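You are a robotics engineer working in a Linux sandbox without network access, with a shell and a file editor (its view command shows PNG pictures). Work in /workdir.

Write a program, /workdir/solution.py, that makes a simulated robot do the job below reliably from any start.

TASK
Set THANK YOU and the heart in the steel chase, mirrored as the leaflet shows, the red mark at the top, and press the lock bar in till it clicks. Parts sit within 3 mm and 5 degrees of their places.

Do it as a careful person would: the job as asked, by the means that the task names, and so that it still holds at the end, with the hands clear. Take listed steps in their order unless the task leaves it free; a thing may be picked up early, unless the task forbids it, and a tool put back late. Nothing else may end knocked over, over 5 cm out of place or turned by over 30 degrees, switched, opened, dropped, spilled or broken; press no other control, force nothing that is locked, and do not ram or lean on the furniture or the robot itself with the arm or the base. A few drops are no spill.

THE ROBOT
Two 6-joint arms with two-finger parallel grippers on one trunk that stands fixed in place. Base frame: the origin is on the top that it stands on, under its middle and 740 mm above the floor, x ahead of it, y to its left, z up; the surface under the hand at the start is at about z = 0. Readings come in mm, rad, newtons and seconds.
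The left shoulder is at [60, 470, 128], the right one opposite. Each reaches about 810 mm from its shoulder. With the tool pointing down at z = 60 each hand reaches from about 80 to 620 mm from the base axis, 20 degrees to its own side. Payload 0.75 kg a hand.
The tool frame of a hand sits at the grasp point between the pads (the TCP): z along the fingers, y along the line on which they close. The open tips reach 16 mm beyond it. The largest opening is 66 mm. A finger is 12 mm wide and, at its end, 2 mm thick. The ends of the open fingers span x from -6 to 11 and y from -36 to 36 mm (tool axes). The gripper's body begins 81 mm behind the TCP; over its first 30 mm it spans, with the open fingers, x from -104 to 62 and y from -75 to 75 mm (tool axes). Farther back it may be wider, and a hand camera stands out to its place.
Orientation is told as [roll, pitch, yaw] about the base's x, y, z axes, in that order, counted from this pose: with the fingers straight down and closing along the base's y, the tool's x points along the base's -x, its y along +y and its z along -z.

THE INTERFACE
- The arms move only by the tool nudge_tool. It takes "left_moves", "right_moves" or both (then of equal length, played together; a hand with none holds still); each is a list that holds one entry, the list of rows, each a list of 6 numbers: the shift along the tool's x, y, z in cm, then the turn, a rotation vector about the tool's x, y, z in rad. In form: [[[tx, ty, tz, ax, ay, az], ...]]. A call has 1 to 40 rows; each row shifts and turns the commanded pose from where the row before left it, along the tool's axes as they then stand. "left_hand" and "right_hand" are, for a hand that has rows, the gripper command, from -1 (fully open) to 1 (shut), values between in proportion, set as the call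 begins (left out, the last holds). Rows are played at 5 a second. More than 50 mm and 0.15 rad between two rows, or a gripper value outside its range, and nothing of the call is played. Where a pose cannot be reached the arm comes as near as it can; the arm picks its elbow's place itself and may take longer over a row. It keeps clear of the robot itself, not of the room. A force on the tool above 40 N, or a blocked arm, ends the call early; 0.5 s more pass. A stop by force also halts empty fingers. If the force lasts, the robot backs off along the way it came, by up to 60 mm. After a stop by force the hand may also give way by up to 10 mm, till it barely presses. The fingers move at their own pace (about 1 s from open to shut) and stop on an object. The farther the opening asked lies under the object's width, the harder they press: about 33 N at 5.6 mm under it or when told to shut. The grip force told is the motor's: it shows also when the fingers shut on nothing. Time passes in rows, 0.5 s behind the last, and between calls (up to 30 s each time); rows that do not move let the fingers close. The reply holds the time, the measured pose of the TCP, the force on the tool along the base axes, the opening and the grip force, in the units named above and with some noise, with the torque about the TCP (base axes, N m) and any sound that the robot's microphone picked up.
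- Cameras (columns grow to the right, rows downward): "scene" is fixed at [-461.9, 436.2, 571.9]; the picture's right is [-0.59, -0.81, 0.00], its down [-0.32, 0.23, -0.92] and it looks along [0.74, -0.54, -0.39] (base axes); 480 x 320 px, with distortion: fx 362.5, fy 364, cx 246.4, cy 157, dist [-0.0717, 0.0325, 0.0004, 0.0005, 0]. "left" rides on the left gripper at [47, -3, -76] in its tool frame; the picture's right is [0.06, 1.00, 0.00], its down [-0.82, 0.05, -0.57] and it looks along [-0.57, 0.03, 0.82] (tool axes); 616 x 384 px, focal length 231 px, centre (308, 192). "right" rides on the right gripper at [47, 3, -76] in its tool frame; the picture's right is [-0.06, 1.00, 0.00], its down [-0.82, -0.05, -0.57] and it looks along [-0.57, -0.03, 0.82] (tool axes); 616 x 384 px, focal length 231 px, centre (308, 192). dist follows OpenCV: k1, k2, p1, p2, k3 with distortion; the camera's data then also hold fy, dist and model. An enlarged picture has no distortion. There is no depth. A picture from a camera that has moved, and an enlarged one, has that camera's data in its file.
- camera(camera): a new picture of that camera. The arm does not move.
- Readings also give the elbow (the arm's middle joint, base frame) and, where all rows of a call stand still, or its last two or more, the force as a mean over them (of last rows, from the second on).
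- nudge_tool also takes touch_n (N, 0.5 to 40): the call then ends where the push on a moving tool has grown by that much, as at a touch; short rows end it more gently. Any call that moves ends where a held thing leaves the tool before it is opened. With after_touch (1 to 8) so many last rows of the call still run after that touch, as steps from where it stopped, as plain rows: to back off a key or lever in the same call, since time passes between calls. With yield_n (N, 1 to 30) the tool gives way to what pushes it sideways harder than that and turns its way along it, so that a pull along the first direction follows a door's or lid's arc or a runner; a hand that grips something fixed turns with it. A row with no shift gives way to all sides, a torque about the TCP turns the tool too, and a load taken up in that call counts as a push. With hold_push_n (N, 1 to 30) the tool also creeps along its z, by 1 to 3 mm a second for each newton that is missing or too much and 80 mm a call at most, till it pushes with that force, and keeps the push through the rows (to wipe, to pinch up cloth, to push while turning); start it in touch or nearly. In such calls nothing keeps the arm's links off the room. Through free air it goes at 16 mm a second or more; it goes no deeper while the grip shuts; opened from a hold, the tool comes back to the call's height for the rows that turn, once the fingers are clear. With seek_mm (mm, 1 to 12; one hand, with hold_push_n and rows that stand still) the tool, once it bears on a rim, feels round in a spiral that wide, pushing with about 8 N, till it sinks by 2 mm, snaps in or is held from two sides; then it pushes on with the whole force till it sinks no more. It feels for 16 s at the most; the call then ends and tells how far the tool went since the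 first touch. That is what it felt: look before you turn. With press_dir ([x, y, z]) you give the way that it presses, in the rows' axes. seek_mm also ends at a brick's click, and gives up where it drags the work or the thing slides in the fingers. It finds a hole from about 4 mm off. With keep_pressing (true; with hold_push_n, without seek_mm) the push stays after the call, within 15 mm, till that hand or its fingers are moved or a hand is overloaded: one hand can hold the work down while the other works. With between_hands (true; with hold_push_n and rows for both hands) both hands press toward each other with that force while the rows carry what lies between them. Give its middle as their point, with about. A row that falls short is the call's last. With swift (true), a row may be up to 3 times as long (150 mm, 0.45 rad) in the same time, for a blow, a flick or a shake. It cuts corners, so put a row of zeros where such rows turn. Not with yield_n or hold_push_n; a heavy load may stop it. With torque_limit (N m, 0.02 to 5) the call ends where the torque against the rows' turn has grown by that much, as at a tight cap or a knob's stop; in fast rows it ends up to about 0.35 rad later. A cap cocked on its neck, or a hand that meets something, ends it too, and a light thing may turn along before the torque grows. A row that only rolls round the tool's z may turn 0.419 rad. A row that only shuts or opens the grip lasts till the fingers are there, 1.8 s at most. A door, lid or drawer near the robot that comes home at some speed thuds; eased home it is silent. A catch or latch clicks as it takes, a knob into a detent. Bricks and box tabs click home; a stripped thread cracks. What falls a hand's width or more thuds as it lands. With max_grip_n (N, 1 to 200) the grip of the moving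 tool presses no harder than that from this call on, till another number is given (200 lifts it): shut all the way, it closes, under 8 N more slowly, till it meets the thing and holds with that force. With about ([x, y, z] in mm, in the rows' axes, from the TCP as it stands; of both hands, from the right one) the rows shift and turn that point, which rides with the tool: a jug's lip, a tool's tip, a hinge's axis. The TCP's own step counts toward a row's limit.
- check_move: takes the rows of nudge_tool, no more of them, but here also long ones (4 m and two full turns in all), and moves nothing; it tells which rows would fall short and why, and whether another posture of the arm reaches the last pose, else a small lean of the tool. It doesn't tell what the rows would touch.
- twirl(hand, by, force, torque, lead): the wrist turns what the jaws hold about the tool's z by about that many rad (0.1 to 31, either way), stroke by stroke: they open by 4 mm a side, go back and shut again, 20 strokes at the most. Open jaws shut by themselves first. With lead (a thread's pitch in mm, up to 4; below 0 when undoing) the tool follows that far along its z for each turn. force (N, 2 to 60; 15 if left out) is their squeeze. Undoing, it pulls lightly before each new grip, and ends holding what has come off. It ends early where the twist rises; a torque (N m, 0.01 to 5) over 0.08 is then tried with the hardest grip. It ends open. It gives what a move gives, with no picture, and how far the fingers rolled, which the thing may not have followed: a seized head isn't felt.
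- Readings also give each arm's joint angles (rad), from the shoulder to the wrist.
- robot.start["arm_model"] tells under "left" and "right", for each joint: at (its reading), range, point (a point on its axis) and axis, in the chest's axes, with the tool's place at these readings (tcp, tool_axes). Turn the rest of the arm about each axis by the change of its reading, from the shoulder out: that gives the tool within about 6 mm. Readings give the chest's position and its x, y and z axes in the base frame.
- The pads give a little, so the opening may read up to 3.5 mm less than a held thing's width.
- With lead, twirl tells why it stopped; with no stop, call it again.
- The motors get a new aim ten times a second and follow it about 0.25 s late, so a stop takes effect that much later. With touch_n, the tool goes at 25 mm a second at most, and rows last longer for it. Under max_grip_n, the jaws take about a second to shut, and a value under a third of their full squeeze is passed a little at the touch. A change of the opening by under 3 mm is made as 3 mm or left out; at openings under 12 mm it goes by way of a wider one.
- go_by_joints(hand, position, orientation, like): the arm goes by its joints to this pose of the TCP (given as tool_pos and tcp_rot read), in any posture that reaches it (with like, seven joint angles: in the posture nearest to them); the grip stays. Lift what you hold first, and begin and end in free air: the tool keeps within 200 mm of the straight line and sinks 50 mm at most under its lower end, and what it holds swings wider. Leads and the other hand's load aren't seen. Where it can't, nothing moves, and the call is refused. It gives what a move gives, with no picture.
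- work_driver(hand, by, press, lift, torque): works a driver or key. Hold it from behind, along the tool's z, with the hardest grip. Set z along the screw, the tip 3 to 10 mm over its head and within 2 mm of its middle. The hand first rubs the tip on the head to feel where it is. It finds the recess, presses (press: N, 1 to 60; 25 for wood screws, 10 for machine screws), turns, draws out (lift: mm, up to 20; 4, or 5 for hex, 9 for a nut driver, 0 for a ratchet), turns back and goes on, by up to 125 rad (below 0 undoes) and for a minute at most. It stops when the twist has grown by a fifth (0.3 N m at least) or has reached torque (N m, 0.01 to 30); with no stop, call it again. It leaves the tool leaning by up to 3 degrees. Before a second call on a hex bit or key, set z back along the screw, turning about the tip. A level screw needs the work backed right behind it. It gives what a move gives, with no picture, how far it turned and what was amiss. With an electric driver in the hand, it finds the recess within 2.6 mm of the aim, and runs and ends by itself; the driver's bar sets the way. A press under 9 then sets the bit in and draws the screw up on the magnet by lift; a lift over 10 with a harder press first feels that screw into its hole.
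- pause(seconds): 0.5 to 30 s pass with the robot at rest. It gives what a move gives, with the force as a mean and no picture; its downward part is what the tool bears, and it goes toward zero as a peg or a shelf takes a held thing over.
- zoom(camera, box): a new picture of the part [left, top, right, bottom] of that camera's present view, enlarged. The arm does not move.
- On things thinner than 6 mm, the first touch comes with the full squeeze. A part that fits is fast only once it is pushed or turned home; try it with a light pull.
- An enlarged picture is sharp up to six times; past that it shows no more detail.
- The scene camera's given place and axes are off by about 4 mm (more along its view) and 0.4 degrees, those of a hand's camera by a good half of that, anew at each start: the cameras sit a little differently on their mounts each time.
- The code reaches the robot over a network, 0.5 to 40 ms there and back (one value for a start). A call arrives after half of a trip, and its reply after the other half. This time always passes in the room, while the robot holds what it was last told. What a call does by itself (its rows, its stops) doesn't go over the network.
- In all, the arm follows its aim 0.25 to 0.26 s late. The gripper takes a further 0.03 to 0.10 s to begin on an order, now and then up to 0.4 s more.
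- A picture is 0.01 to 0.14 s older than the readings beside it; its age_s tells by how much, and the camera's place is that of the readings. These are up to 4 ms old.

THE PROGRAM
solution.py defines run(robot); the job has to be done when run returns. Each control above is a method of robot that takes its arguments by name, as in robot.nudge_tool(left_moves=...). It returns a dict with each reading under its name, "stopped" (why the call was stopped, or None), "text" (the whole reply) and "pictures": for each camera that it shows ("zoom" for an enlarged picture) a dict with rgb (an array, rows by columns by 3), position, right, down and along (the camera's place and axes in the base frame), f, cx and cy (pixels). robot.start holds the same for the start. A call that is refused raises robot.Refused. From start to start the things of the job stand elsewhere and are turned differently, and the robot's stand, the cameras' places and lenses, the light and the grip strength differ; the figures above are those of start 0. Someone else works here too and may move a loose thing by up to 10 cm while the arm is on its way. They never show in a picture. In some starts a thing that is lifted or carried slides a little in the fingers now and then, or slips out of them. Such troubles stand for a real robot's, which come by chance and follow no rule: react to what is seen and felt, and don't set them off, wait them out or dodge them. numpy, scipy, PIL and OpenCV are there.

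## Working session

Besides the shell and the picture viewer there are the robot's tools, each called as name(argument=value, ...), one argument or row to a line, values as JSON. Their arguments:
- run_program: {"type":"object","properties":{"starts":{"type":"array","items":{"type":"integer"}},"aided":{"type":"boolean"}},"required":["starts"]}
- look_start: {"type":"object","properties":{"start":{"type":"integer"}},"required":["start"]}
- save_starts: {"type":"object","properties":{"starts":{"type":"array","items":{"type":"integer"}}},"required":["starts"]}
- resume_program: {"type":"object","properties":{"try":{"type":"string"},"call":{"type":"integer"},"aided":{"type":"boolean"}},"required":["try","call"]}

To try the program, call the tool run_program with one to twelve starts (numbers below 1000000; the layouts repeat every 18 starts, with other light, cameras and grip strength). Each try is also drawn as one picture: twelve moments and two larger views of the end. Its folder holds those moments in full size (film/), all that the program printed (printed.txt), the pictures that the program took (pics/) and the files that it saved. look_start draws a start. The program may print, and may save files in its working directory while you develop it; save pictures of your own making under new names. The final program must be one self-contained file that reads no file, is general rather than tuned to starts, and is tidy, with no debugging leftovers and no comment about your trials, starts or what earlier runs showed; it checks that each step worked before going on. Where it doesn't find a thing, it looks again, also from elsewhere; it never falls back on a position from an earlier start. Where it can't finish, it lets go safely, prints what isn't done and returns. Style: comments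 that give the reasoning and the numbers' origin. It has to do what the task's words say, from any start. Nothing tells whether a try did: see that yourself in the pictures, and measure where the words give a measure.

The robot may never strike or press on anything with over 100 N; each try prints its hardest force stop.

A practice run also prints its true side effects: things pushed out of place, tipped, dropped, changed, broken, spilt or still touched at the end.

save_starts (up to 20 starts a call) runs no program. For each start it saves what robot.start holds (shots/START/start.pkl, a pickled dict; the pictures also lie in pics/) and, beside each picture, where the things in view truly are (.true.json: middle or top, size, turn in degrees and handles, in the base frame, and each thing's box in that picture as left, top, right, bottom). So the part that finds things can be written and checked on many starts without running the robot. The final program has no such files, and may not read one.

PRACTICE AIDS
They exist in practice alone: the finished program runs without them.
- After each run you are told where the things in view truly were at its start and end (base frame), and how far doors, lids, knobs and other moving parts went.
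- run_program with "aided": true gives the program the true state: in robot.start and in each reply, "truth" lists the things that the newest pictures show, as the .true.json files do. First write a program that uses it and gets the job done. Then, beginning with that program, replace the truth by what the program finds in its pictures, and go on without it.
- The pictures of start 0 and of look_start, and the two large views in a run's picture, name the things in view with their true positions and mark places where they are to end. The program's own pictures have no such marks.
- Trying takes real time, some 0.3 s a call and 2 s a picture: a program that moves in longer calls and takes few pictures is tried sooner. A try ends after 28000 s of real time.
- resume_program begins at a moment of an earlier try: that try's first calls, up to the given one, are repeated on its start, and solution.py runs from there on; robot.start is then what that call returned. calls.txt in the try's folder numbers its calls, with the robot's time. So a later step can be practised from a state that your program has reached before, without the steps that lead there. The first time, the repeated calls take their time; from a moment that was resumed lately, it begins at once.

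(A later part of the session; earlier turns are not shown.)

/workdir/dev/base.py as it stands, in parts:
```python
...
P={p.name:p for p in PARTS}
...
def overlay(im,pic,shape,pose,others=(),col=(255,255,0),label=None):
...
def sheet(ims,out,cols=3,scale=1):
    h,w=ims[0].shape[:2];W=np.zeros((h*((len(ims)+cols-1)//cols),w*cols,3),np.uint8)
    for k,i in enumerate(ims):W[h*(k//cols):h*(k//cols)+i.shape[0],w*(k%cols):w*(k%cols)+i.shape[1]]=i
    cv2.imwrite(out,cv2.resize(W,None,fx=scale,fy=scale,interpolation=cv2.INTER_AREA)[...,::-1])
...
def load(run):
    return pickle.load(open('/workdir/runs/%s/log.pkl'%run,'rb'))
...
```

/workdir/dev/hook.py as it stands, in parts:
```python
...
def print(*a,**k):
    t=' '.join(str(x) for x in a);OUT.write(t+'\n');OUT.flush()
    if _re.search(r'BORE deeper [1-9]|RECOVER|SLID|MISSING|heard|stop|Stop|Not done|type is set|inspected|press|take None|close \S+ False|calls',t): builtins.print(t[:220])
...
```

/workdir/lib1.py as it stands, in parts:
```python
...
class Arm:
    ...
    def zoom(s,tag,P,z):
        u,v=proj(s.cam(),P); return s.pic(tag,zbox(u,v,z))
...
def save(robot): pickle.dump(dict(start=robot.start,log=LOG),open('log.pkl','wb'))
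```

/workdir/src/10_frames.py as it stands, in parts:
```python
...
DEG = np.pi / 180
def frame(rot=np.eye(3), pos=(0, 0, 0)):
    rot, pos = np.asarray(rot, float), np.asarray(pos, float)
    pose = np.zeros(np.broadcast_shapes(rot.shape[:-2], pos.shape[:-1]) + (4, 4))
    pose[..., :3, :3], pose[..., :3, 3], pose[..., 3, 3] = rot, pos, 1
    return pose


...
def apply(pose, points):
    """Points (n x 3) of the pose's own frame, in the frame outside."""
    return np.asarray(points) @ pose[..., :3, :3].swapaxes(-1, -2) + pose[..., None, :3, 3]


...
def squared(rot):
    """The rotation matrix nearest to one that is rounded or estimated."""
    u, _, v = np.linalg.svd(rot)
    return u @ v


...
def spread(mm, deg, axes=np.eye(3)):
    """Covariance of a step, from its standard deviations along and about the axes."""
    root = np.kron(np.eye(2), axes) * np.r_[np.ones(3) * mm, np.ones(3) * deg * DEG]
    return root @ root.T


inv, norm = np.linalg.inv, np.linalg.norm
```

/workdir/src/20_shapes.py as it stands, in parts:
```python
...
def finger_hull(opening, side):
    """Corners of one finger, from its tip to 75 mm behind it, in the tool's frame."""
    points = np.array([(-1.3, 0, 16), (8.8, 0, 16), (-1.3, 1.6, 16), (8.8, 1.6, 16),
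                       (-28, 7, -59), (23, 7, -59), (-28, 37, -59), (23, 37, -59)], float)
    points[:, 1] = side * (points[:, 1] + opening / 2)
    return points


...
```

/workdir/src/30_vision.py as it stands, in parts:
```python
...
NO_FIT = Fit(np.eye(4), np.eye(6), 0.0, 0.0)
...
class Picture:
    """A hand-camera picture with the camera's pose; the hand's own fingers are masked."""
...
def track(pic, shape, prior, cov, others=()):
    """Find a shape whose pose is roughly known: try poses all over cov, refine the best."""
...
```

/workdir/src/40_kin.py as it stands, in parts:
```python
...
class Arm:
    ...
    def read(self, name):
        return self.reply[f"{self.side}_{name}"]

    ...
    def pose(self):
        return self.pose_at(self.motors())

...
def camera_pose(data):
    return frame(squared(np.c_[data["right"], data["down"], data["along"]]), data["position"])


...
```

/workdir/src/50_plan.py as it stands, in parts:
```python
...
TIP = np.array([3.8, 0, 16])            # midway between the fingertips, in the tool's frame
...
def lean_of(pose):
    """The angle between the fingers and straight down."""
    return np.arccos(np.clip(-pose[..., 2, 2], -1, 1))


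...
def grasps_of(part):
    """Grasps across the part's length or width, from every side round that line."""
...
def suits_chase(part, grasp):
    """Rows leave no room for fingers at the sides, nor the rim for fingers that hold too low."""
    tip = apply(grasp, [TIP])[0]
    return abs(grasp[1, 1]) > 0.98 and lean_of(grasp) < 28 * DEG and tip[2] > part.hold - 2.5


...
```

View /tmp/m.png

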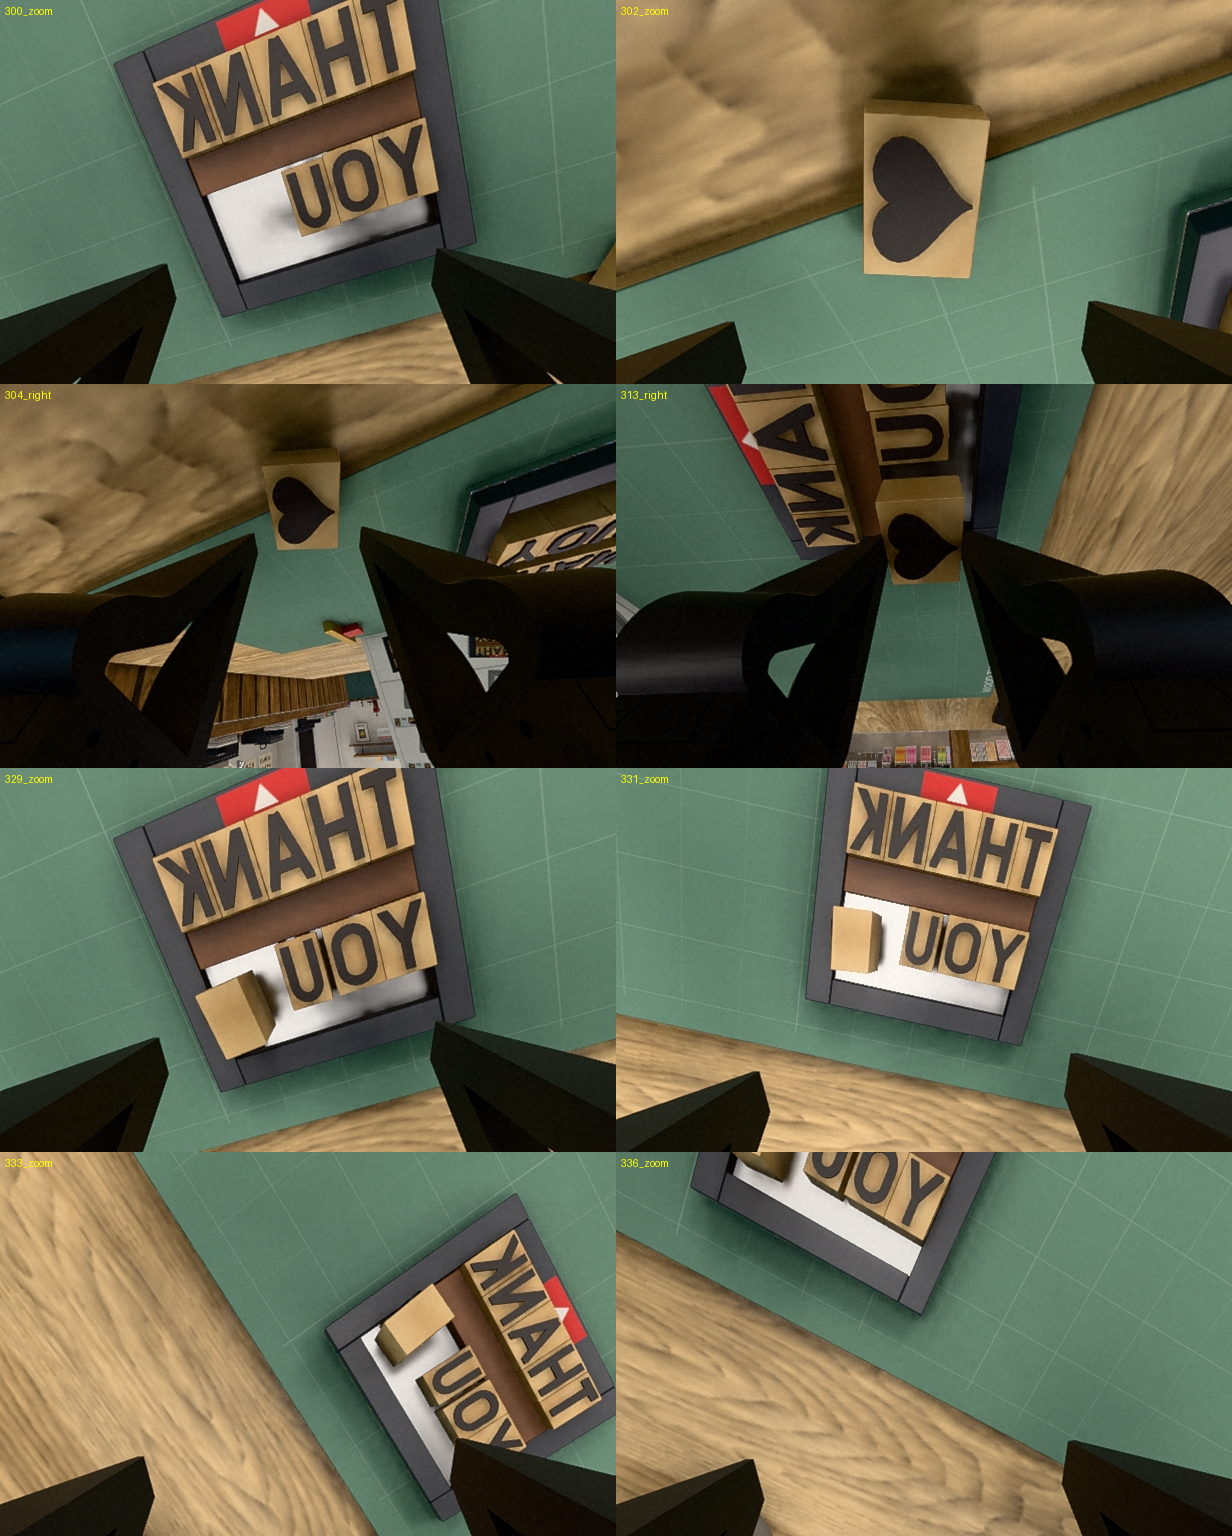

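```bash
cd /workdir && cp solution.py final_v1.py && cp -r src src_bak4 && cat > dev/probe.py <<'E'
from PIL import Image
def run(robot):
    print(robot.start["text"])
    r=robot.camera(camera="right")
    Image.fromarray(r["pictures"]["right"]["rgb"]).save("probe.png")
    for t in r.get("truth",[]):
        if any(k in t["name"] for k in ("heart","letter u","letter o","chase","spacer")): print(t["name"],t["centre"],t["yaw"],t["tilt"])
E
cp dev/probe.py solution.py
```

```text
(no output)
```

resume_program(
  try="024_start100",
  call=277,
  aided=true,
)

```text
start 100: the program ran to its end; ended at 703 s after 1 calls; force stops 0; side effects: ty heart is still touched; picture: runs/025_start100/film.png
truly, at the start (base frame, mm): letter t block middle [294.0, 238.0, 21.0], turned -119.0 degrees; letter h block middle [462.0, 14.0, 21.0], turned -31.0 degrees; letter a block middle [259.0, -215.0, 21.0], turned 37.0 degrees; letter n block middle [426.0, 111.0, 21.0], turned 67.0 degrees; letter k block middle [164.0, -45.0, 16.0], turned 119.0 degrees; letter y block middle [319.0, 297.0, 21.0], turned -144.0 degrees; letter o block middle [270.0, 176.0, 21.0], turned 10.0 degrees; letter u block middle [322.0, -285.0, 21.0], turned -46.0 degrees; spacer bar middle [436.0, 217.0, 16.0], turned 167.0 degrees; lock bar middle [445.0, -206.0, 16.0], turned -177.0 degrees; steel chase middle [285.0, 0.0, 18.0], turned -90.0 degrees; wood type board middle [360.0, 0.0, 5.0], turned -90.0 degrees; wood type leaflet middle [637.0, 0.0, 133.0], turned -90.0 degrees
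truly, at the end (base frame, mm): letter t block middle [319.0, -47.0, 27.0], turned -90.0 degrees; letter h block middle [319.0, -27.0, 27.0], turned -90.0 degrees; letter a block middle [319.0, -3.0, 27.0], turned -90.0 degrees; letter n block middle [319.0, 21.0, 27.0], turned -90.0 degrees; letter k block middle [319.0, 43.0, 27.0], turned -90.0 degrees; letter y block middle [268.0, -45.0, 27.0], turned -90.0 degrees; letter o block middle [268.0, -21.0, 28.0], turned 90.0 degrees; letter u block middle [267.0, 0.0, 30.0], turned -91.0 degrees; heart block middle [262.0, 32.0, 40.0], turned -91.0 degrees; spacer bar middle [294.0, -1.0, 22.0], turned 90.0 degrees; lock bar middle [445.0, -206.0, 16.0], turned -177.0 degrees; steel chase middle [285.0, -1.0, 18.0], turned -90.0 degrees; wood type board middle [360.0, 0.0, 5.0], turned -90.0 degrees; stamp carousel board middle [150.0, 0.0, -239.0], turned -90.0 degrees; wood type leaflet middle [637.0, 0.0, 133.0], turned -90.0 degrees
clock: 703.0
left_tool_pos: [289.1, 416.7, 169.5]
left_tcp_rot: [-0.049, -0.011, 0.009]
left_wrist_force: [1.0, -0.2, 0.3]
left_mean force: [0.29, -0.14, -0.39]
left_ft_torque: [0.01, -0.03, -0.02]
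left_gripper_width: 65.8
left_finger_force: 0.2
left_joint angles: [0.188, -0.403, 0.0, 2.169, 0.047, 1.358, 0.187]
left_elbow: [-1.9, 481.8, 427.3]
right_tool_pos: [265.2, 27.0, 62.7]
right_tcp_rot: [0.017, -0.128, 1.522]
right_wrist_force: [3.1, 10.2, 0.0]
right_mean force: [3.79, 11.36, -1.1]
right_ft_torque: [0.1, 0.04, 0.07]
right_gripper_width: 30.8
right_finger_force: 32.8
right_joint angles: [1.155, 0.63, 0.0, 1.194, 0.066, 1.208, -0.387]
right_elbow: [150.9, -263.9, 335.9]
right joints allow a turn about the tool's z of: [3.316, -2.618]
chest position: [0.1, 0.0, 127.9]
chest axes: [[1.0, 0.0, 0.0], [0.0, 1.0, 0.0], [0.0, 0.0, 1.0]]
letter o block [268.0, -21.0, 28.0] 90.0 3
letter u block [267.0, 0.0, 30.0] -91.0 3
heart block [262.0, 32.0, 40.0] -91.0 2
spacer bar [294.0, -1.0, 22.0] 90.0 0
steel chase [285.0, -1.0, 18.0] -90.0 0
```

```bash
cd /workdir && cat > dev/probe.py <<'E'
from PIL import Image
def run(robot):
    print(" | ".join(l for l in robot.start["text"].split("\n") if not l.startswith(("left","chest","right_elbow","right joints","right_joint"))))
    r=robot.camera(camera="right")
    Image.fromarray(r["pictures"]["right"]["rgb"]).save("probe.png")
    print([(t["name"],t["centre"],t["yaw"],t["tilt"]) for t in r.get("truth",[]) if any(k in t["name"] for k in ("heart","letter u"))])
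E
cp dev/probe.py solution.py
```

```text
(no output)
```

resume_program(
  try="024_start100",
  call=278,
  aided=true,
)

```text
start 100: the program ran to its end; ended at 705 s after 1 calls; force stops 0; side effects: ty heart is still touched; picture: runs/026_start100/film.png
truly, at the start (base frame, mm): letter t block middle [294.0, 238.0, 21.0], turned -119.0 degrees; letter h block middle [462.0, 14.0, 21.0], turned -31.0 degrees; letter a block middle [259.0, -215.0, 21.0], turned 37.0 degrees; letter n block middle [426.0, 111.0, 21.0], turned 67.0 degrees; letter k block middle [164.0, -45.0, 16.0], turned 119.0 degrees; letter y block middle [319.0, 297.0, 21.0], turned -144.0 degrees; letter o block middle [270.0, 176.0, 21.0], turned 10.0 degrees; letter u block middle [322.0, -285.0, 21.0], turned -46.0 degrees; spacer bar middle [436.0, 217.0, 16.0], turned 167.0 degrees; lock bar middle [445.0, -206.0, 16.0], turned -177.0 degrees; steel chase middle [285.0, 0.0, 18.0], turned -90.0 degrees; wood type board middle [360.0, 0.0, 5.0], turned -90.0 degrees; wood type leaflet middle [637.0, 0.0, 133.0], turned -90.0 degrees
truly, at the end (base frame, mm): letter t block middle [319.0, -47.0, 27.0], turned -90.0 degrees; letter h block middle [319.0, -27.0, 27.0], turned -90.0 degrees; letter a block middle [319.0, -3.0, 27.0], turned -90.0 degrees; letter n block middle [319.0, 21.0, 27.0], turned -90.0 degrees; letter k block middle [319.0, 43.0, 27.0], turned -90.0 degrees; letter y block middle [268.0, -45.0, 27.0], turned -90.0 degrees; letter o block middle [268.0, -21.0, 27.0], turned 90.0 degrees; letter u block middle [267.0, 1.0, 27.0], turned -91.0 degrees; heart block middle [262.0, 32.0, 29.0], turned -91.0 degrees; spacer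 bar middle [294.0, -1.0, 22.0], turned 90.0 degrees; lock bar middle [445.0, -206.0, 16.0], turned -177.0 degrees; steel chase middle [285.0, -1.0, 18.0], turned -90.0 degrees; wood type board middle [360.0, 0.0, 5.0], turned -90.0 degrees; stamp carousel board middle [150.0, 0.0, -239.0], turned -90.0 degrees; wood type leaflet middle [637.0, 0.0, 133.0], turned -90.0 degrees; sticker display board middle [150.0, 0.0, -370.0], turned -90.0 degrees
clock: 705.0 | right_tool_pos: [265.7, 27.4, 51.9] | right_tcp_rot: [0.014, -0.136, 1.52] | right_wrist_force: [0.8, 4.9, 4.8] | right_mean force: [0.81, 4.63, 3.36] | right_ft_torque: [-0.15, 0.04, 0.06] | right_gripper_width: 30.8 | right_finger_force: 32.8
[('letter u block', [267.0, 1.0, 27.0], -91.0, 0), ('heart block', [262.0, 32.0, 29.0], -91.0, 2)]
```

resume_program(
  try="024_start100",
  call=279,
  aided=true,
)

```text
start 100: the program ran to its end; ended at 706 s after 1 calls; force stops 0; side effects: ty heart is still touched; picture: runs/027_start100/film.png
truly, at the start (base frame, mm): letter t block middle [294.0, 238.0, 21.0], turned -119.0 degrees; letter h block middle [462.0, 14.0, 21.0], turned -31.0 degrees; letter a block middle [259.0, -215.0, 21.0], turned 37.0 degrees; letter n block middle [426.0, 111.0, 21.0], turned 67.0 degrees; letter k block middle [164.0, -45.0, 16.0], turned 119.0 degrees; letter y block middle [319.0, 297.0, 21.0], turned -144.0 degrees; letter o block middle [270.0, 176.0, 21.0], turned 10.0 degrees; letter u block middle [322.0, -285.0, 21.0], turned -46.0 degrees; spacer bar middle [436.0, 217.0, 16.0], turned 167.0 degrees; lock bar middle [445.0, -206.0, 16.0], turned -177.0 degrees; steel chase middle [285.0, 0.0, 18.0], turned -90.0 degrees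; wood type board middle [360.0, 0.0, 5.0], turned -90.0 degrees; wood type leaflet middle [637.0, 0.0, 133.0], turned -90.0 degrees
truly, at the end (base frame, mm): letter t block middle [319.0, -47.0, 27.0], turned -90.0 degrees; letter h block middle [319.0, -27.0, 27.0], turned -90.0 degrees; letter a block middle [319.0, -3.0, 27.0], turned -90.0 degrees; letter n block middle [319.0, 21.0, 27.0], turned -90.0 degrees; letter k block middle [319.0, 43.0, 27.0], turned -90.0 degrees; letter y block middle [268.0, -45.0, 27.0], turned -90.0 degrees; letter o block middle [268.0, -21.0, 27.0], turned 90.0 degrees; letter u block middle [267.0, 1.0, 27.0], turned -91.0 degrees; heart block middle [262.0, 33.0, 27.0], turned -91.0 degrees; spacer bar middle [294.0, -1.0, 22.0], turned 90.0 degrees; lock bar middle [445.0, -206.0, 16.0], turned -177.0 degrees; steel chase middle [285.0, -1.0, 18.0], turned -90.0 degrees; wood type board middle [360.0, 0.0, 5.0], turned -90.0 degrees; stamp carousel board middle [150.0, 0.0, -239.0], turned -90.0 degrees; wood type leaflet middle [637.0, 0.0, 133.0], turned -90.0 degrees; sticker display board middle [150.0, 0.0, -370.0], turned -90.0 degrees
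clock: 706.3 | right_tool_pos: [266.0, 27.7, 49.1] | right_tcp_rot: [0.012, -0.14, 1.518] | right_wrist_force: [2.2, 6.7, 12.6] | right_mean force: [2.19, 6.29, 11.08] | right_ft_torque: [-0.21, 0.18, 0.04] | right_gripper_width: 30.8 | right_finger_force: 32.8
[('letter u block', [267.0, 1.0, 27.0], -91.0, 0), ('heart block', [262.0, 33.0, 27.0], -91.0, 0)]
```

resume_program(
  try="024_start100",
  call=281,
  aided=true,
)

```text
start 100: the program ran to its end; ended at 709 s after 1 calls; force stops 0; side effects: ty heart is still touched; picture: runs/028_start100/film.png
truly, at the start (base frame, mm): letter t block middle [294.0, 238.0, 21.0], turned -119.0 degrees; letter h block middle [462.0, 14.0, 21.0], turned -31.0 degrees; letter a block middle [259.0, -215.0, 21.0], turned 37.0 degrees; letter n block middle [426.0, 111.0, 21.0], turned 67.0 degrees; letter k block middle [164.0, -45.0, 16.0], turned 119.0 degrees; letter y block middle [319.0, 297.0, 21.0], turned -144.0 degrees; letter o block middle [270.0, 176.0, 21.0], turned 10.0 degrees; letter u block middle [322.0, -285.0, 21.0], turned -46.0 degrees; spacer bar middle [436.0, 217.0, 16.0], turned 167.0 degrees; lock bar middle [445.0, -206.0, 16.0], turned -177.0 degrees; steel chase middle [285.0, 0.0, 18.0], turned -90.0 degrees; wood type board middle [360.0, 0.0, 5.0], turned -90.0 degrees; wood type leaflet middle [637.0, 0.0, 133.0], turned -90.0 degrees
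truly, at the end (base frame, mm): letter t block middle [319.0, -47.0, 27.0], turned -90.0 degrees; letter h block middle [319.0, -27.0, 27.0], turned -90.0 degrees; letter a block middle [319.0, -3.0, 27.0], turned -90.0 degrees; letter n block middle [319.0, 21.0, 27.0], turned -90.0 degrees; letter k block middle [319.0, 43.0, 27.0], turned -90.0 degrees; letter y block middle [269.0, -45.0, 27.0], turned -90.0 degrees; letter o block middle [269.0, -21.0, 27.0], turned 90.0 degrees; letter u block middle [269.0, 1.0, 27.0], turned -91.0 degrees; heart block middle [267.0, 33.0, 27.0], turned -91.0 degrees; spacer bar middle [294.0, -1.0, 22.0], turned 90.0 degrees; lock bar middle [445.0, -206.0, 16.0], turned -177.0 degrees; steel chase middle [285.0, -1.0, 18.0], turned -90.0 degrees; wood type board middle [360.0, 0.0, 5.0], turned -90.0 degrees; stamp carousel board middle [150.0, 0.0, -239.0], turned -90.0 degrees; wood type leaflet middle [637.0, 0.0, 133.0], turned -90.0 degrees; sticker display board middle [150.0, 0.0, -370.0], turned -90.0 degrees
clock: 709.4 | right_tool_pos: [270.6, 28.0, 49.4] | right_tcp_rot: [0.019, -0.128, 1.518] | right_wrist_force: [-4.6, -7.7, 4.9] | right_mean force: [-4.69, -7.8, 3.43] | right_ft_torque: [0.11, 0.0, 0.0] | right_gripper_width: 30.8 | right_finger_force: 32.8
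[('letter u block', [269.0, 1.0, 27.0], -91.0, 0), ('heart block', [267.0, 33.0, 27.0], -91.0, 1)]
```

resume_program(
  try="024_start100",
  call=283,
  aided=true,
)

```text
start 100: the program ran to its end; ended at 713 s after 1 calls; force stops 0; side effects: ty heart is still touched; picture: runs/029_start100/film.png
truly, at the start (base frame, mm): letter t block middle [294.0, 238.0, 21.0], turned -119.0 degrees; letter h block middle [462.0, 14.0, 21.0], turned -31.0 degrees; letter a block middle [259.0, -215.0, 21.0], turned 37.0 degrees; letter n block middle [426.0, 111.0, 21.0], turned 67.0 degrees; letter k block middle [164.0, -45.0, 16.0], turned 119.0 degrees; letter y block middle [319.0, 297.0, 21.0], turned -144.0 degrees; letter o block middle [270.0, 176.0, 21.0], turned 10.0 degrees; letter u block middle [322.0, -285.0, 21.0], turned -46.0 degrees; spacer bar middle [436.0, 217.0, 16.0], turned 167.0 degrees; lock bar middle [445.0, -206.0, 16.0], turned -177.0 degrees; steel chase middle [285.0, 0.0, 18.0], turned -90.0 degrees; wood type board middle [360.0, 0.0, 5.0], turned -90.0 degrees; wood type leaflet middle [637.0, 0.0, 133.0], turned -90.0 degrees
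truly, at the end (base frame, mm): letter t block middle [319.0, -47.0, 27.0], turned -90.0 degrees; letter h block middle [319.0, -27.0, 27.0], turned -90.0 degrees; letter a block middle [319.0, -3.0, 27.0], turned -90.0 degrees; letter n block middle [319.0, 21.0, 27.0], turned -90.0 degrees; letter k block middle [319.0, 43.0, 27.0], turned -90.0 degrees; letter y block middle [269.0, -45.0, 27.0], turned -90.0 degrees; letter o block middle [269.0, -21.0, 27.0], turned 90.0 degrees; letter u block middle [268.0, 4.0, 27.0], turned -91.0 degrees; heart block middle [267.0, 33.0, 57.0], turned -91.0 degrees; spacer bar middle [294.0, -1.0, 22.0], turned 90.0 degrees; lock bar middle [445.0, -206.0, 16.0], turned -177.0 degrees; steel chase middle [285.0, -1.0, 18.0], turned -90.0 degrees; wood type board middle [360.0, 0.0, 5.0], turned -90.0 degrees; stamp carousel board middle [150.0, 0.0, -239.0], turned -90.0 degrees; wood type leaflet middle [637.0, 0.0, 133.0], turned -90.0 degrees
clock: 712.9 | right_tool_pos: [270.6, 28.5, 79.0] | right_tcp_rot: [0.016, -0.11, 1.52] | right_wrist_force: [-0.1, -0.5, -2.7] | right_mean force: [-0.1, -0.84, -4.14] | right_ft_torque: [0.16, -0.03, 0.0] | right_gripper_width: 30.8 | right_finger_force: 32.8
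[('letter u block', [268.0, 4.0, 27.0], -91.0, 0), ('heart block', [267.0, 33.0, 57.0], -91.0, 2)]
```

resume_program(
  try="024_start100",
  call=284,
  aided=true,
)

```text
start 100: the program ran to its end; ended at 719 s after 1 calls; force stops 0; side effects: ty heart is still touched; picture: runs/030_start100/film.png
truly, at the start (base frame, mm): letter t block middle [294.0, 238.0, 21.0], turned -119.0 degrees; letter h block middle [462.0, 14.0, 21.0], turned -31.0 degrees; letter a block middle [259.0, -215.0, 21.0], turned 37.0 degrees; letter n block middle [426.0, 111.0, 21.0], turned 67.0 degrees; letter k block middle [164.0, -45.0, 16.0], turned 119.0 degrees; letter y block middle [319.0, 297.0, 21.0], turned -144.0 degrees; letter o block middle [270.0, 176.0, 21.0], turned 10.0 degrees; letter u block middle [322.0, -285.0, 21.0], turned -46.0 degrees; spacer bar middle [436.0, 217.0, 16.0], turned 167.0 degrees; lock bar middle [445.0, -206.0, 16.0], turned -177.0 degrees; steel chase middle [285.0, 0.0, 18.0], turned -90.0 degrees; wood type board middle [360.0, 0.0, 5.0], turned -90.0 degrees; wood type leaflet middle [637.0, 0.0, 133.0], turned -90.0 degrees
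truly, at the end (base frame, mm): letter t block middle [319.0, -47.0, 27.0], turned -90.0 degrees; letter h block middle [319.0, -27.0, 27.0], turned -90.0 degrees; letter a block middle [319.0, -3.0, 27.0], turned -90.0 degrees; letter n block middle [319.0, 21.0, 27.0], turned -90.0 degrees; letter y block middle [269.0, -45.0, 27.0], turned -90.0 degrees; letter o block middle [269.0, -21.0, 27.0], turned 90.0 degrees; letter u block middle [268.0, 4.0, 27.0], turned -91.0 degrees; heart block middle [236.0, -134.0, 31.0], turned -31.0 degrees; spacer bar middle [294.0, -1.0, 22.0], turned 90.0 degrees; lock bar middle [445.0, -206.0, 16.0], turned -177.0 degrees; steel chase middle [285.0, -1.0, 18.0], turned -90.0 degrees; wood type board middle [360.0, 0.0, 5.0], turned -90.0 degrees; stamp carousel board middle [150.0, 0.0, -239.0], turned -90.0 degrees; wood type leaflet middle [637.0, 0.0, 133.0], turned -90.0 degrees
clock: 719.0 | right_tool_pos: [236.8, -138.5, 54.0] | right_tcp_rot: [0.026, -0.159, 2.567] | right_wrist_force: [0.4, 1.3, 3.7] | right_mean force: [0.39, 1.05, 2.04] | right_ft_torque: [-0.17, 0.09, 0.04] | right_gripper_width: 30.8 | right_finger_force: 32.8
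[('letter u block', [268.0, 4.0, 27.0], -91.0, 0), ('heart block', [236.0, -134.0, 31.0], -31.0, 1)]
```

```bash
cd /workdir && cp final_v1.py solution.py && python - <<'E'
from PIL import Image, ImageDraw
import glob,os
fs=sorted(glob.glob('runs/024_start100/pics/*zoom.png'))
fs=[f for f in fs if int(os.path.basename(f)[:3])>=329]
print(len(fs))
w,h=205,128
W=Image.new('RGB',(w*8,h*((len(fs)+7)//8)))
for i,f in enumerate(fs):
    im=Image.open(f).convert('RGB').resize((w,h));ImageDraw.Draw(im).text((3,3),os.path.basename(f)[:3],fill='yellow')
    W.paste(im,(w*(i%8),h*(i//8)))
W.save('/tmp/m.png')
E
cat runs/024_start100/pics/329_zoom.json; ls runs/024_start100/pics | head
```

```text
81
{"position": [286.6, -17.2, 243.3], "right": [-0.349, -0.9366, -0.0331], "down": [-0.8589, 0.3055, 0.411], "along": [-0.3747, 0.1719, -0.911], "f": 414.0, "cx": 297.2, "cy": 344.5, "age_s": 0.031}000_left.json
000_left.png
000_right.json
000_right.png
000_scene.json
000_scene.png
001_zoom.json
001_zoom.png
005_zoom.json
005_zoom.png
```

View /tmp/m.png

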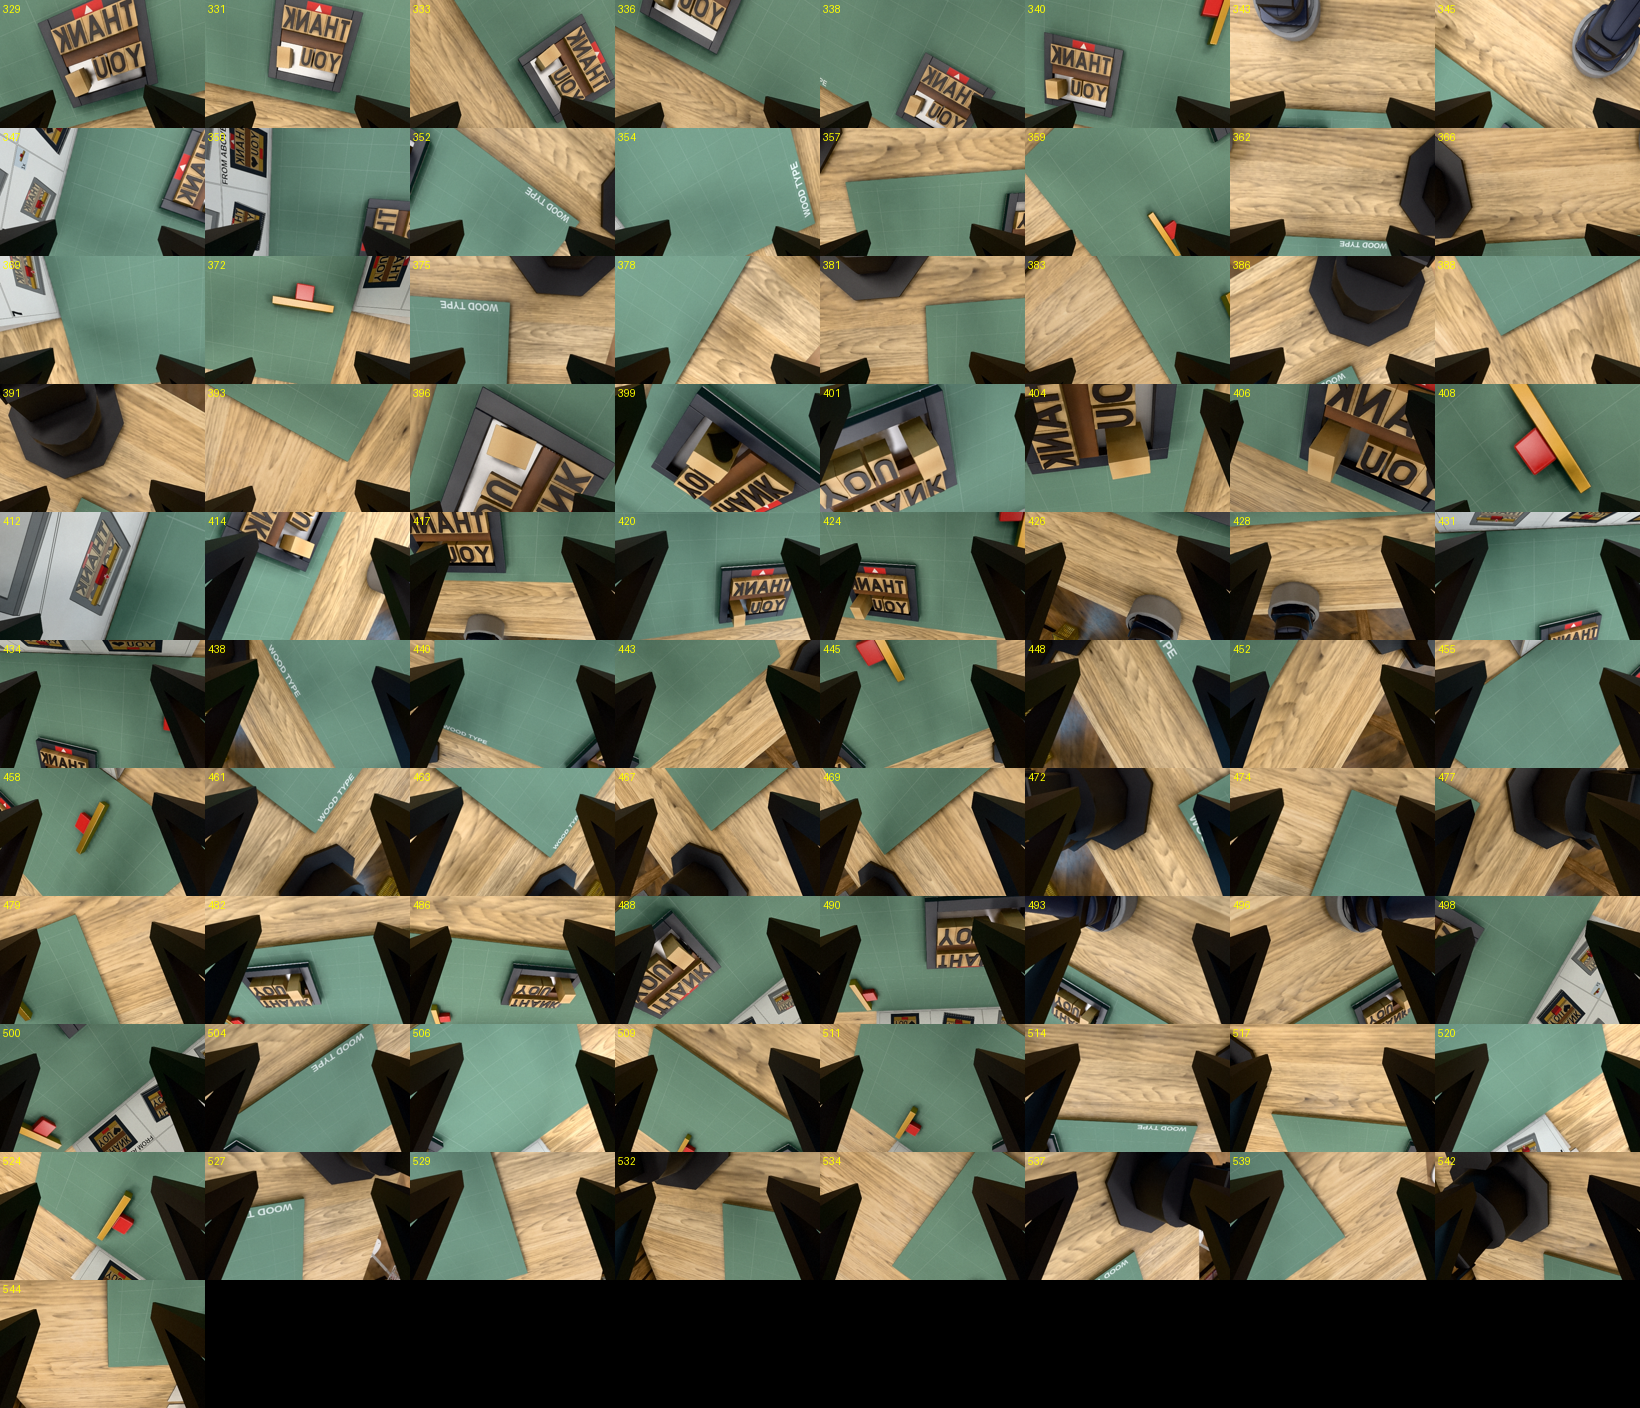

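```bash
cd /workdir && cp dev/probe.py solution.py
```

```text
(no output)
```

resume_program(
  try="024_start100",
  call=272,
  aided=true,
)

```text
start 100: the program ran to its end; ended at 697 s after 1 calls; force stops 0; side effects: ty heart is still touched; ty heart does not stay where it was left; picture: runs/031_start100/film.png
truly, at the start (base frame, mm): letter t block middle [294.0, 238.0, 21.0], turned -119.0 degrees; letter h block middle [462.0, 14.0, 21.0], turned -31.0 degrees; letter a block middle [259.0, -215.0, 21.0], turned 37.0 degrees; letter n block middle [426.0, 111.0, 21.0], turned 67.0 degrees; letter k block middle [164.0, -45.0, 16.0], turned 119.0 degrees; letter y block middle [319.0, 297.0, 21.0], turned -144.0 degrees; letter o block middle [270.0, 176.0, 21.0], turned 10.0 degrees; letter u block middle [322.0, -285.0, 21.0], turned -46.0 degrees; spacer bar middle [436.0, 217.0, 16.0], turned 167.0 degrees; lock bar middle [445.0, -206.0, 16.0], turned -177.0 degrees; steel chase middle [285.0, 0.0, 18.0], turned -90.0 degrees; wood type board middle [360.0, 0.0, 5.0], turned -90.0 degrees; wood type leaflet middle [637.0, 0.0, 133.0], turned -90.0 degrees
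truly, at the end (base frame, mm): letter t block middle [319.0, -47.0, 27.0], turned -90.0 degrees; letter h block middle [319.0, -27.0, 27.0], turned -90.0 degrees; letter a block middle [319.0, -3.0, 27.0], turned -90.0 degrees; letter n block middle [319.0, 21.0, 27.0], turned -90.0 degrees; letter k block middle [319.0, 43.0, 27.0], turned -90.0 degrees; letter y block middle [268.0, -45.0, 27.0], turned -90.0 degrees; letter o block middle [268.0, -21.0, 27.0], turned 90.0 degrees; letter u block middle [267.0, 1.0, 27.0], turned -90.0 degrees; heart block middle [265.0, 35.0, 61.0], turned -90.0 degrees; spacer bar middle [294.0, -1.0, 22.0], turned 90.0 degrees; lock bar middle [445.0, -206.0, 16.0], turned -177.0 degrees; steel chase middle [285.0, -1.0, 18.0], turned -90.0 degrees; wood type board middle [360.0, 0.0, 5.0], turned -90.0 degrees; stamp carousel board middle [150.0, 0.0, -239.0], turned -90.0 degrees; wood type leaflet middle [637.0, 0.0, 133.0], turned -90.0 degrees
taken
[('letter u block', [267.0, 1.0, 27.0], -90.0, 0), ('heart block', [265.0, 35.0, 61.0], -90.0, 1)]
```

resume_program(
  try="024_start100",
  call=288,
)

```text
start 100: the program ran to its end; ended at 726 s after 1 calls; force stops 0; side effects: none; picture: runs/032_start100/film.png
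truly, at the start (base frame, mm): letter t block middle [294.0, 238.0, 21.0], turned -119.0 degrees; letter h block middle [462.0, 14.0, 21.0], turned -31.0 degrees; letter a block middle [259.0, -215.0, 21.0], turned 37.0 degrees; letter n block middle [426.0, 111.0, 21.0], turned 67.0 degrees; letter k block middle [164.0, -45.0, 16.0], turned 119.0 degrees; letter y block middle [319.0, 297.0, 21.0], turned -144.0 degrees; letter o block middle [270.0, 176.0, 21.0], turned 10.0 degrees; letter u block middle [322.0, -285.0, 21.0], turned -46.0 degrees; spacer bar middle [436.0, 217.0, 16.0], turned 167.0 degrees; lock bar middle [445.0, -206.0, 16.0], turned -177.0 degrees; steel chase middle [285.0, 0.0, 18.0], turned -90.0 degrees; wood type board middle [360.0, 0.0, 5.0], turned -90.0 degrees; wood type leaflet middle [637.0, 0.0, 133.0], turned -90.0 degrees
truly, at the end (base frame, mm): letter t block middle [319.0, -47.0, 27.0], turned -90.0 degrees; letter h block middle [319.0, -27.0, 27.0], turned -90.0 degrees; letter a block middle [319.0, -3.0, 27.0], turned -90.0 degrees; letter n block middle [319.0, 21.0, 27.0], turned -90.0 degrees; letter k block middle [319.0, 43.0, 27.0], turned -90.0 degrees; letter y block middle [267.0, -30.0, 27.0], turned -92.0 degrees; letter o block middle [267.0, -3.0, 27.0], turned 85.0 degrees; letter u block middle [267.0, 26.0, 27.0], turned -85.0 degrees; heart block middle [263.0, -2.0, 50.0], turned -91.0 degrees; spacer bar middle [294.0, -1.0, 22.0], turned 90.0 degrees; lock bar middle [445.0, -206.0, 16.0], turned -177.0 degrees; steel chase middle [285.0, -1.0, 18.0], turned -90.0 degrees; wood type board middle [360.0, 0.0, 5.0], turned -90.0 degrees; wood type leaflet middle [637.0, 0.0, 133.0], turned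 -90.0 degrees; stamp carousel board middle [150.0, 0.0, -239.0], turned -90.0 degrees
1.79 times; it has an f, cx and cy of its own
[]
```

```bash
cd /workdir && cp final_v1.py solution.py; ls runs/026_start100 runs/026_start100/pics; cat dev/fault4.py; cat dev/base.py; cat dev/t_lie4.py
```

```text
runs/026_start100:
calls.txt
film
film.png
pics
printed.txt
probe.png
solution.py

runs/026_start100/pics:
322_right.json
322_right.png

# fault injection: a block in the middle of a row has to come out again
ONCE=set();_ck=Bench.check
def check(s):
    _ck(s)
    for n,p in ((4,PARTS[1]),(11,PARTS[7])):
        if len(s.set)==n and n not in ONCE and not s.clicked: ONCE.add(n);s.evict(p)
Bench.check=check
import glob,pickle,time,sys,os
for f in sorted(glob.glob('/workdir/src/*.py')): exec(compile(open(f).read(),f,'exec'))
np.set_printoptions(suppress=True,linewidth=200,precision=2)
P={p.name:p for p in PARTS}
TN={('letter %s block'%p.name.lower() if len(p.name)==1 else {'heart':'heart block','spacer':'spacer bar'}.get(p.name,p.name)):p for p in PARTS}
def camT(c): return frame(squared(np.stack([c['right'],c['down'],c['along']],1)),c['position'])
def overlay(im,pic,shape,pose,others=(),col=(255,255,0),label=None):
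    e=edges_in_view(pic,shape,pose,others)
    if not len(e): return im
    for d in (-.33,0,.33):
        px=pic.project(apply(pose,e[:,:3]+d*shape.spacing*e[:,3:6]))
        for x,y in np.round(px).astype(int):
            if 0<=x<im.shape[1] and 0<=y<im.shape[0]: im[y,x]=col
    if label: cv2.putText(im,label,(int(np.clip(px[:,0].max(),0,540)),int(np.clip(px[:,1].min(),10,380))),0,0.4,col,1)
    return im
def maskline(im,pic):
    cs,_=cv2.findContours(pic.mask,cv2.RETR_LIST,cv2.CHAIN_APPROX_NONE);cv2.drawContours(im,cs,-1,(255,0,255),1);return im
def sheet(ims,out,cols=3,scale=1):
    h,w=ims[0].shape[:2];W=np.zeros((h*((len(ims)+cols-1)//cols),w*cols,3),np.uint8)
    for k,i in enumerate(ims):W[h*(k//cols):h*(k//cols)+i.shape[0],w*(k%cols):w*(k%cols)+i.shape[1]]=i
    cv2.imwrite(out,cv2.resize(W,None,fx=scale,fy=scale,interpolation=cv2.INTER_AREA)[...,::-1])
def yaw(M): return np.degrees(np.arctan2(M[1,0],M[0,0]))
def tilt(M): return np.degrees(np.arccos(np.clip(M[2,2],-1,1)))
def load(run):
    return pickle.load(open('/workdir/runs/%s/log.pkl'%run,'rb'))
def mkpic(e,pose=None):
    pose=e['pose'] if pose is None else pose
    mount=nudged(e['mount'],e['errors'][8:])
    tool=pose@inv(mount)
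    p=Picture(e['data'],e['q'],pose,[apply(tool,finger_hull(e['opening'],s)) for s in (1,-1)]);p.rgb=e['data']['rgb'];p.n=e['n'];p.tool=tool
    return p
exec(open('/workdir/dev/base.py').read())
for run,nm in (('008_start2','K'),('008_start3','T'),('008_start9','T'),('011_start2','K')):
    L=load(run);pics=[e for e in L if e['kind']=='pic'];truth=pics[-1]['truth']
    ch=[e for e in L if e['kind']=='fit' and e['name']=='chase'][-1]['pose']
    pics=[e for e in pics if 30<e['n']<86]
    known={}
    for e in pics:
        for m,part,f in detect(mkpic(e),[p for p in PARTS if p.name!=nm and p not in known],on_bench,[(CHASE,ch)]):
            if m>0.65: known.setdefault(part,f.pose)
    things=list(known.items())+[(CHASE,ch)]
    tgt=[v for k,v in truth.items() if TN.get(k) is P[nm]][0]['centre'];R=[];t=time.time()
    for e in pics:
        best={}
        for sc,part,pose in plain_blocks(mkpic(e),[P[nm]],on_bench,things):
            c=apply(pose,[part.middle])[0];k=tuple(np.round(c[:2]/40))
            if sc>best.get(k,(0,))[0]: best[k]=(round(float(sc),2),e['n'],c.round().tolist(),int(tilt(pose)),'OK' if norm(c-tgt)<15 else '')
        R+=best.values()
    print(run,len(known),len(pics),'%.1fs'%(time.time()-t));[print('  ',r) for r in sorted(R)[::-1][:8]]
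```

```bash
cd /workdir && cat > dev/t_100.py <<'E'
exec(open('/workdir/dev/base.py').read())
import json
def rd(path):
    d=json.load(open(path[:-3]+'json'));d['rgb']=cv2.imread(path)[...,::-1].copy();return d
mount=frame(squared(np.c_[[-0.06,1,0],[-0.82,-0.05,-0.57],[-0.57,-0.03,0.82]]),(47,3,-76))
ims=[]
for path in ['runs/024_start100/pics/313_right.png']+[glob.glob('runs/%03d_start100/pics/*right.png'%n)[-1] for n in (31,25,26,27,28,29)]:
    d=rd(path);d.setdefault('cx',308);d.setdefault('cy',192);cam=camera_pose(d);tool=cam@inv(mount)
    pic=Picture(d,None,cam,[apply(tool,finger_hull(30.8,s)) for s in (1,-1)])
    best=NO_FIT
    for g in grasps_of(P['heart']):
        if suits_chase(P['heart'],g) and lean_of(g)<0.15:
            f=track(pic,P['heart'],tool@inv(g),spread(3,4))
            if f.score>best.score:best=f
    g=inv(best.pose)@tool
    print(path,'%.2f'%best.score,'tip in part',apply(g,[TIP])[0],'lean %.1f'%(lean_of(g)/DEG),'tool z %.1f'%tool[2,3],'foot z %.1f'%best.pose[2,3])
    ims.append(overlay(d['rgb'].copy(),pic,P['heart'],best.pose)[40:280,150:470])
sheet(ims,'/tmp/m.png',4,1.2)
E
python dev/t_100.py
```

```text
runs/024_start100/pics/313_right.png 0.82 tip in part [ 1.14  0.38 15.15] lean 8.4 tool z 79.7 foot z 48.3
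runs/031_start100/pics/315_right.png 0.80 tip in part [ 1.13  0.31 15.27] lean 8.1 tool z 79.6 foot z 48.0
runs/025_start100/pics/320_right.png 0.70 tip in part [ 0.85  0.28 18.72] lean 7.7 tool z 62.2 foot z 27.2
runs/026_start100/pics/322_right.png 0.78 tip in part [ 0.79  0.29 18.49] lean 7.9 tool z 51.5 foot z 16.6
runs/027_start100/pics/323_right.png 0.75 tip in part [ 0.85  0.35 18.19] lean 10.2 tool z 48.6 foot z 14.0
runs/028_start100/pics/325_right.png 0.70 tip in part [ 0.77  0.37 18.05] lean 10.1 tool z 48.9 foot z 14.5
runs/029_start100/pics/328_right.png 0.80 tip in part [ 1.08  0.27 18.67] lean 8.9 tool z 78.6 foot z 43.6
```

View /tmp/m.png

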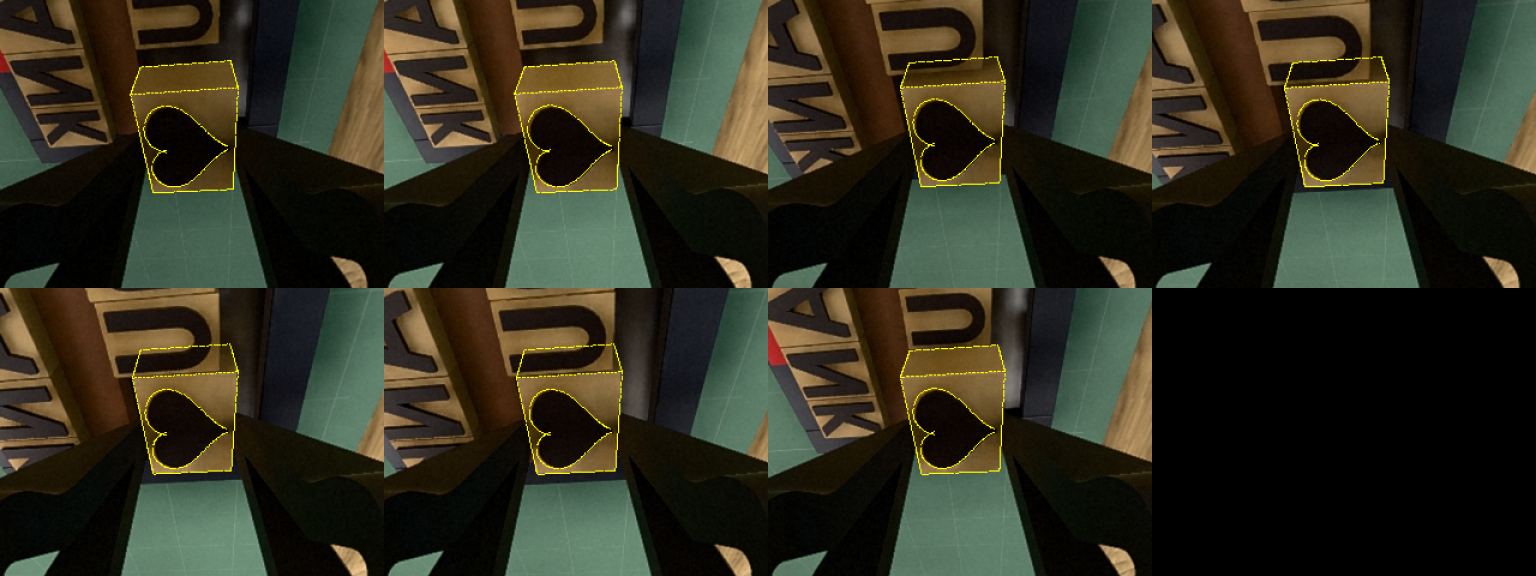

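```bash
cd /workdir && cat dev/fault2.py dev/fault3.py dev/fault1.py; grep -n "faces(\|looks_right(" src/*.py
```

```text
# fault injection: parts are let go at random moments of the carry
import random
RND=random.Random();DROPS={}
_tv=Bench.travel
def travel(s,arm,goal,**k):
    if not DROPS: RND.seed(int(arm.robot.start['right_tool_pos'][0]*10));DROPS.update({p:RND.choice((0.3,0.6,0.9,1,1)) for p in RND.sample(PARTS,4)})
    if s.held and DROPS.get(s.held):
        u=DROPS[s.held];DROPS[s.held]=0
        mid=arm.between(arm.aim,goal,10)[int(u*10)-1];mid[2,3]=max(arm.aim[2,3],goal[2,3])+(0 if u==1 else 15)
        _tv(s,arm,mid,within=5)
        print(N(),'FAULT stop drop',s.held.name,u,ps(arm.pose@inv(s.grasp)))
        arm.grip(arm.opening+8);arm.grip(0);raise Halted('dev drop')
    _tv(s,arm,goal,**k)
Bench.travel=travel

# fault injection: blocks are first laid face down or on end, and then forgotten
PN={p.name:p for p in PARTS};FLIP={}
_plan=Job.plan
def plan(s,part,holds,rest):
    if not FLIP:
        k=int(s.arms[0].robot.start['right_tool_pos'][0]*10)%2
        FLIP.update({PN['H']:[spin(Y,90*DEG),spin(Y,np.pi)],PN['A']:[spin(X,90*DEG)]} if k else {PN['T']:[spin(X,-90*DEG)],PN['heart']:[spin(X,90*DEG),spin(X,np.pi)],PN['O']:[spin(Y,90*DEG),spin(Y,np.pi)]})
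    if FLIP.get(part):
        every=[(0,arm,g) for arm in s.arms for g in grasps_of(part)[::6]]
        return plan_staged(part,holds,FLIP[part][0],every,s.fixtures[1][1]@STAGES,s.fixtures+s.things(part))
    return _plan(s,part,holds,rest)
Job.plan=plan
_pd=Job.put_down
def put_down(s,arm):
    p=s.held;_pd(s,arm)
    if FLIP.get(p):
        FLIP[p].pop(0);print(N(),'FAULT stop flipped',p.name,mid(p,s.loose[p]))
        if not FLIP[p]: del s.loose[p]
Job.put_down=put_down

# fault injection: first tries go wrong on purpose
_wi=Job.way_in;SEEN={}
def way_in(s,part):
    w=_wi(s,part)
    if SEEN.get(part.name): return w
    if part.name=='K': print('   FAULT stop K onto rim');return [(x-8,y,z,t) for x,y,z,t in w]
    if part.name=='O': print('   FAULT stop O onto Y');return [(x+7,y,z,t) for x,y,z,t in w]
    if part is LOCK: print('   FAULT stop lock hangs');return [(-4,w[0][1],20,5.7),(-4,3,20,5.7),(-4,2,6,5.7)]
    return w
Job.way_in=way_in
_si=Job.set_in
def set_in(s,arm,place):
    p=s.held;_si(s,arm,place)
    if s.touched: SEEN[p.name]=1
Job.set_in=set_in
src/30_vision.py:297:def faces(pic, pose):
src/30_vision.py:302:def looks_right(pic, part, pose, others=()):
src/30_vision.py:310:    if shown.mean() < 0.5 or (part.ink and not faces(pic, pose)):
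src/30_vision.py:342:    likeness = looks_right(pic, part, fit.pose, others)
src/60_bench.py:266:        merits = [fit.score if part.ink and not faces(pic, fit.pose)
```

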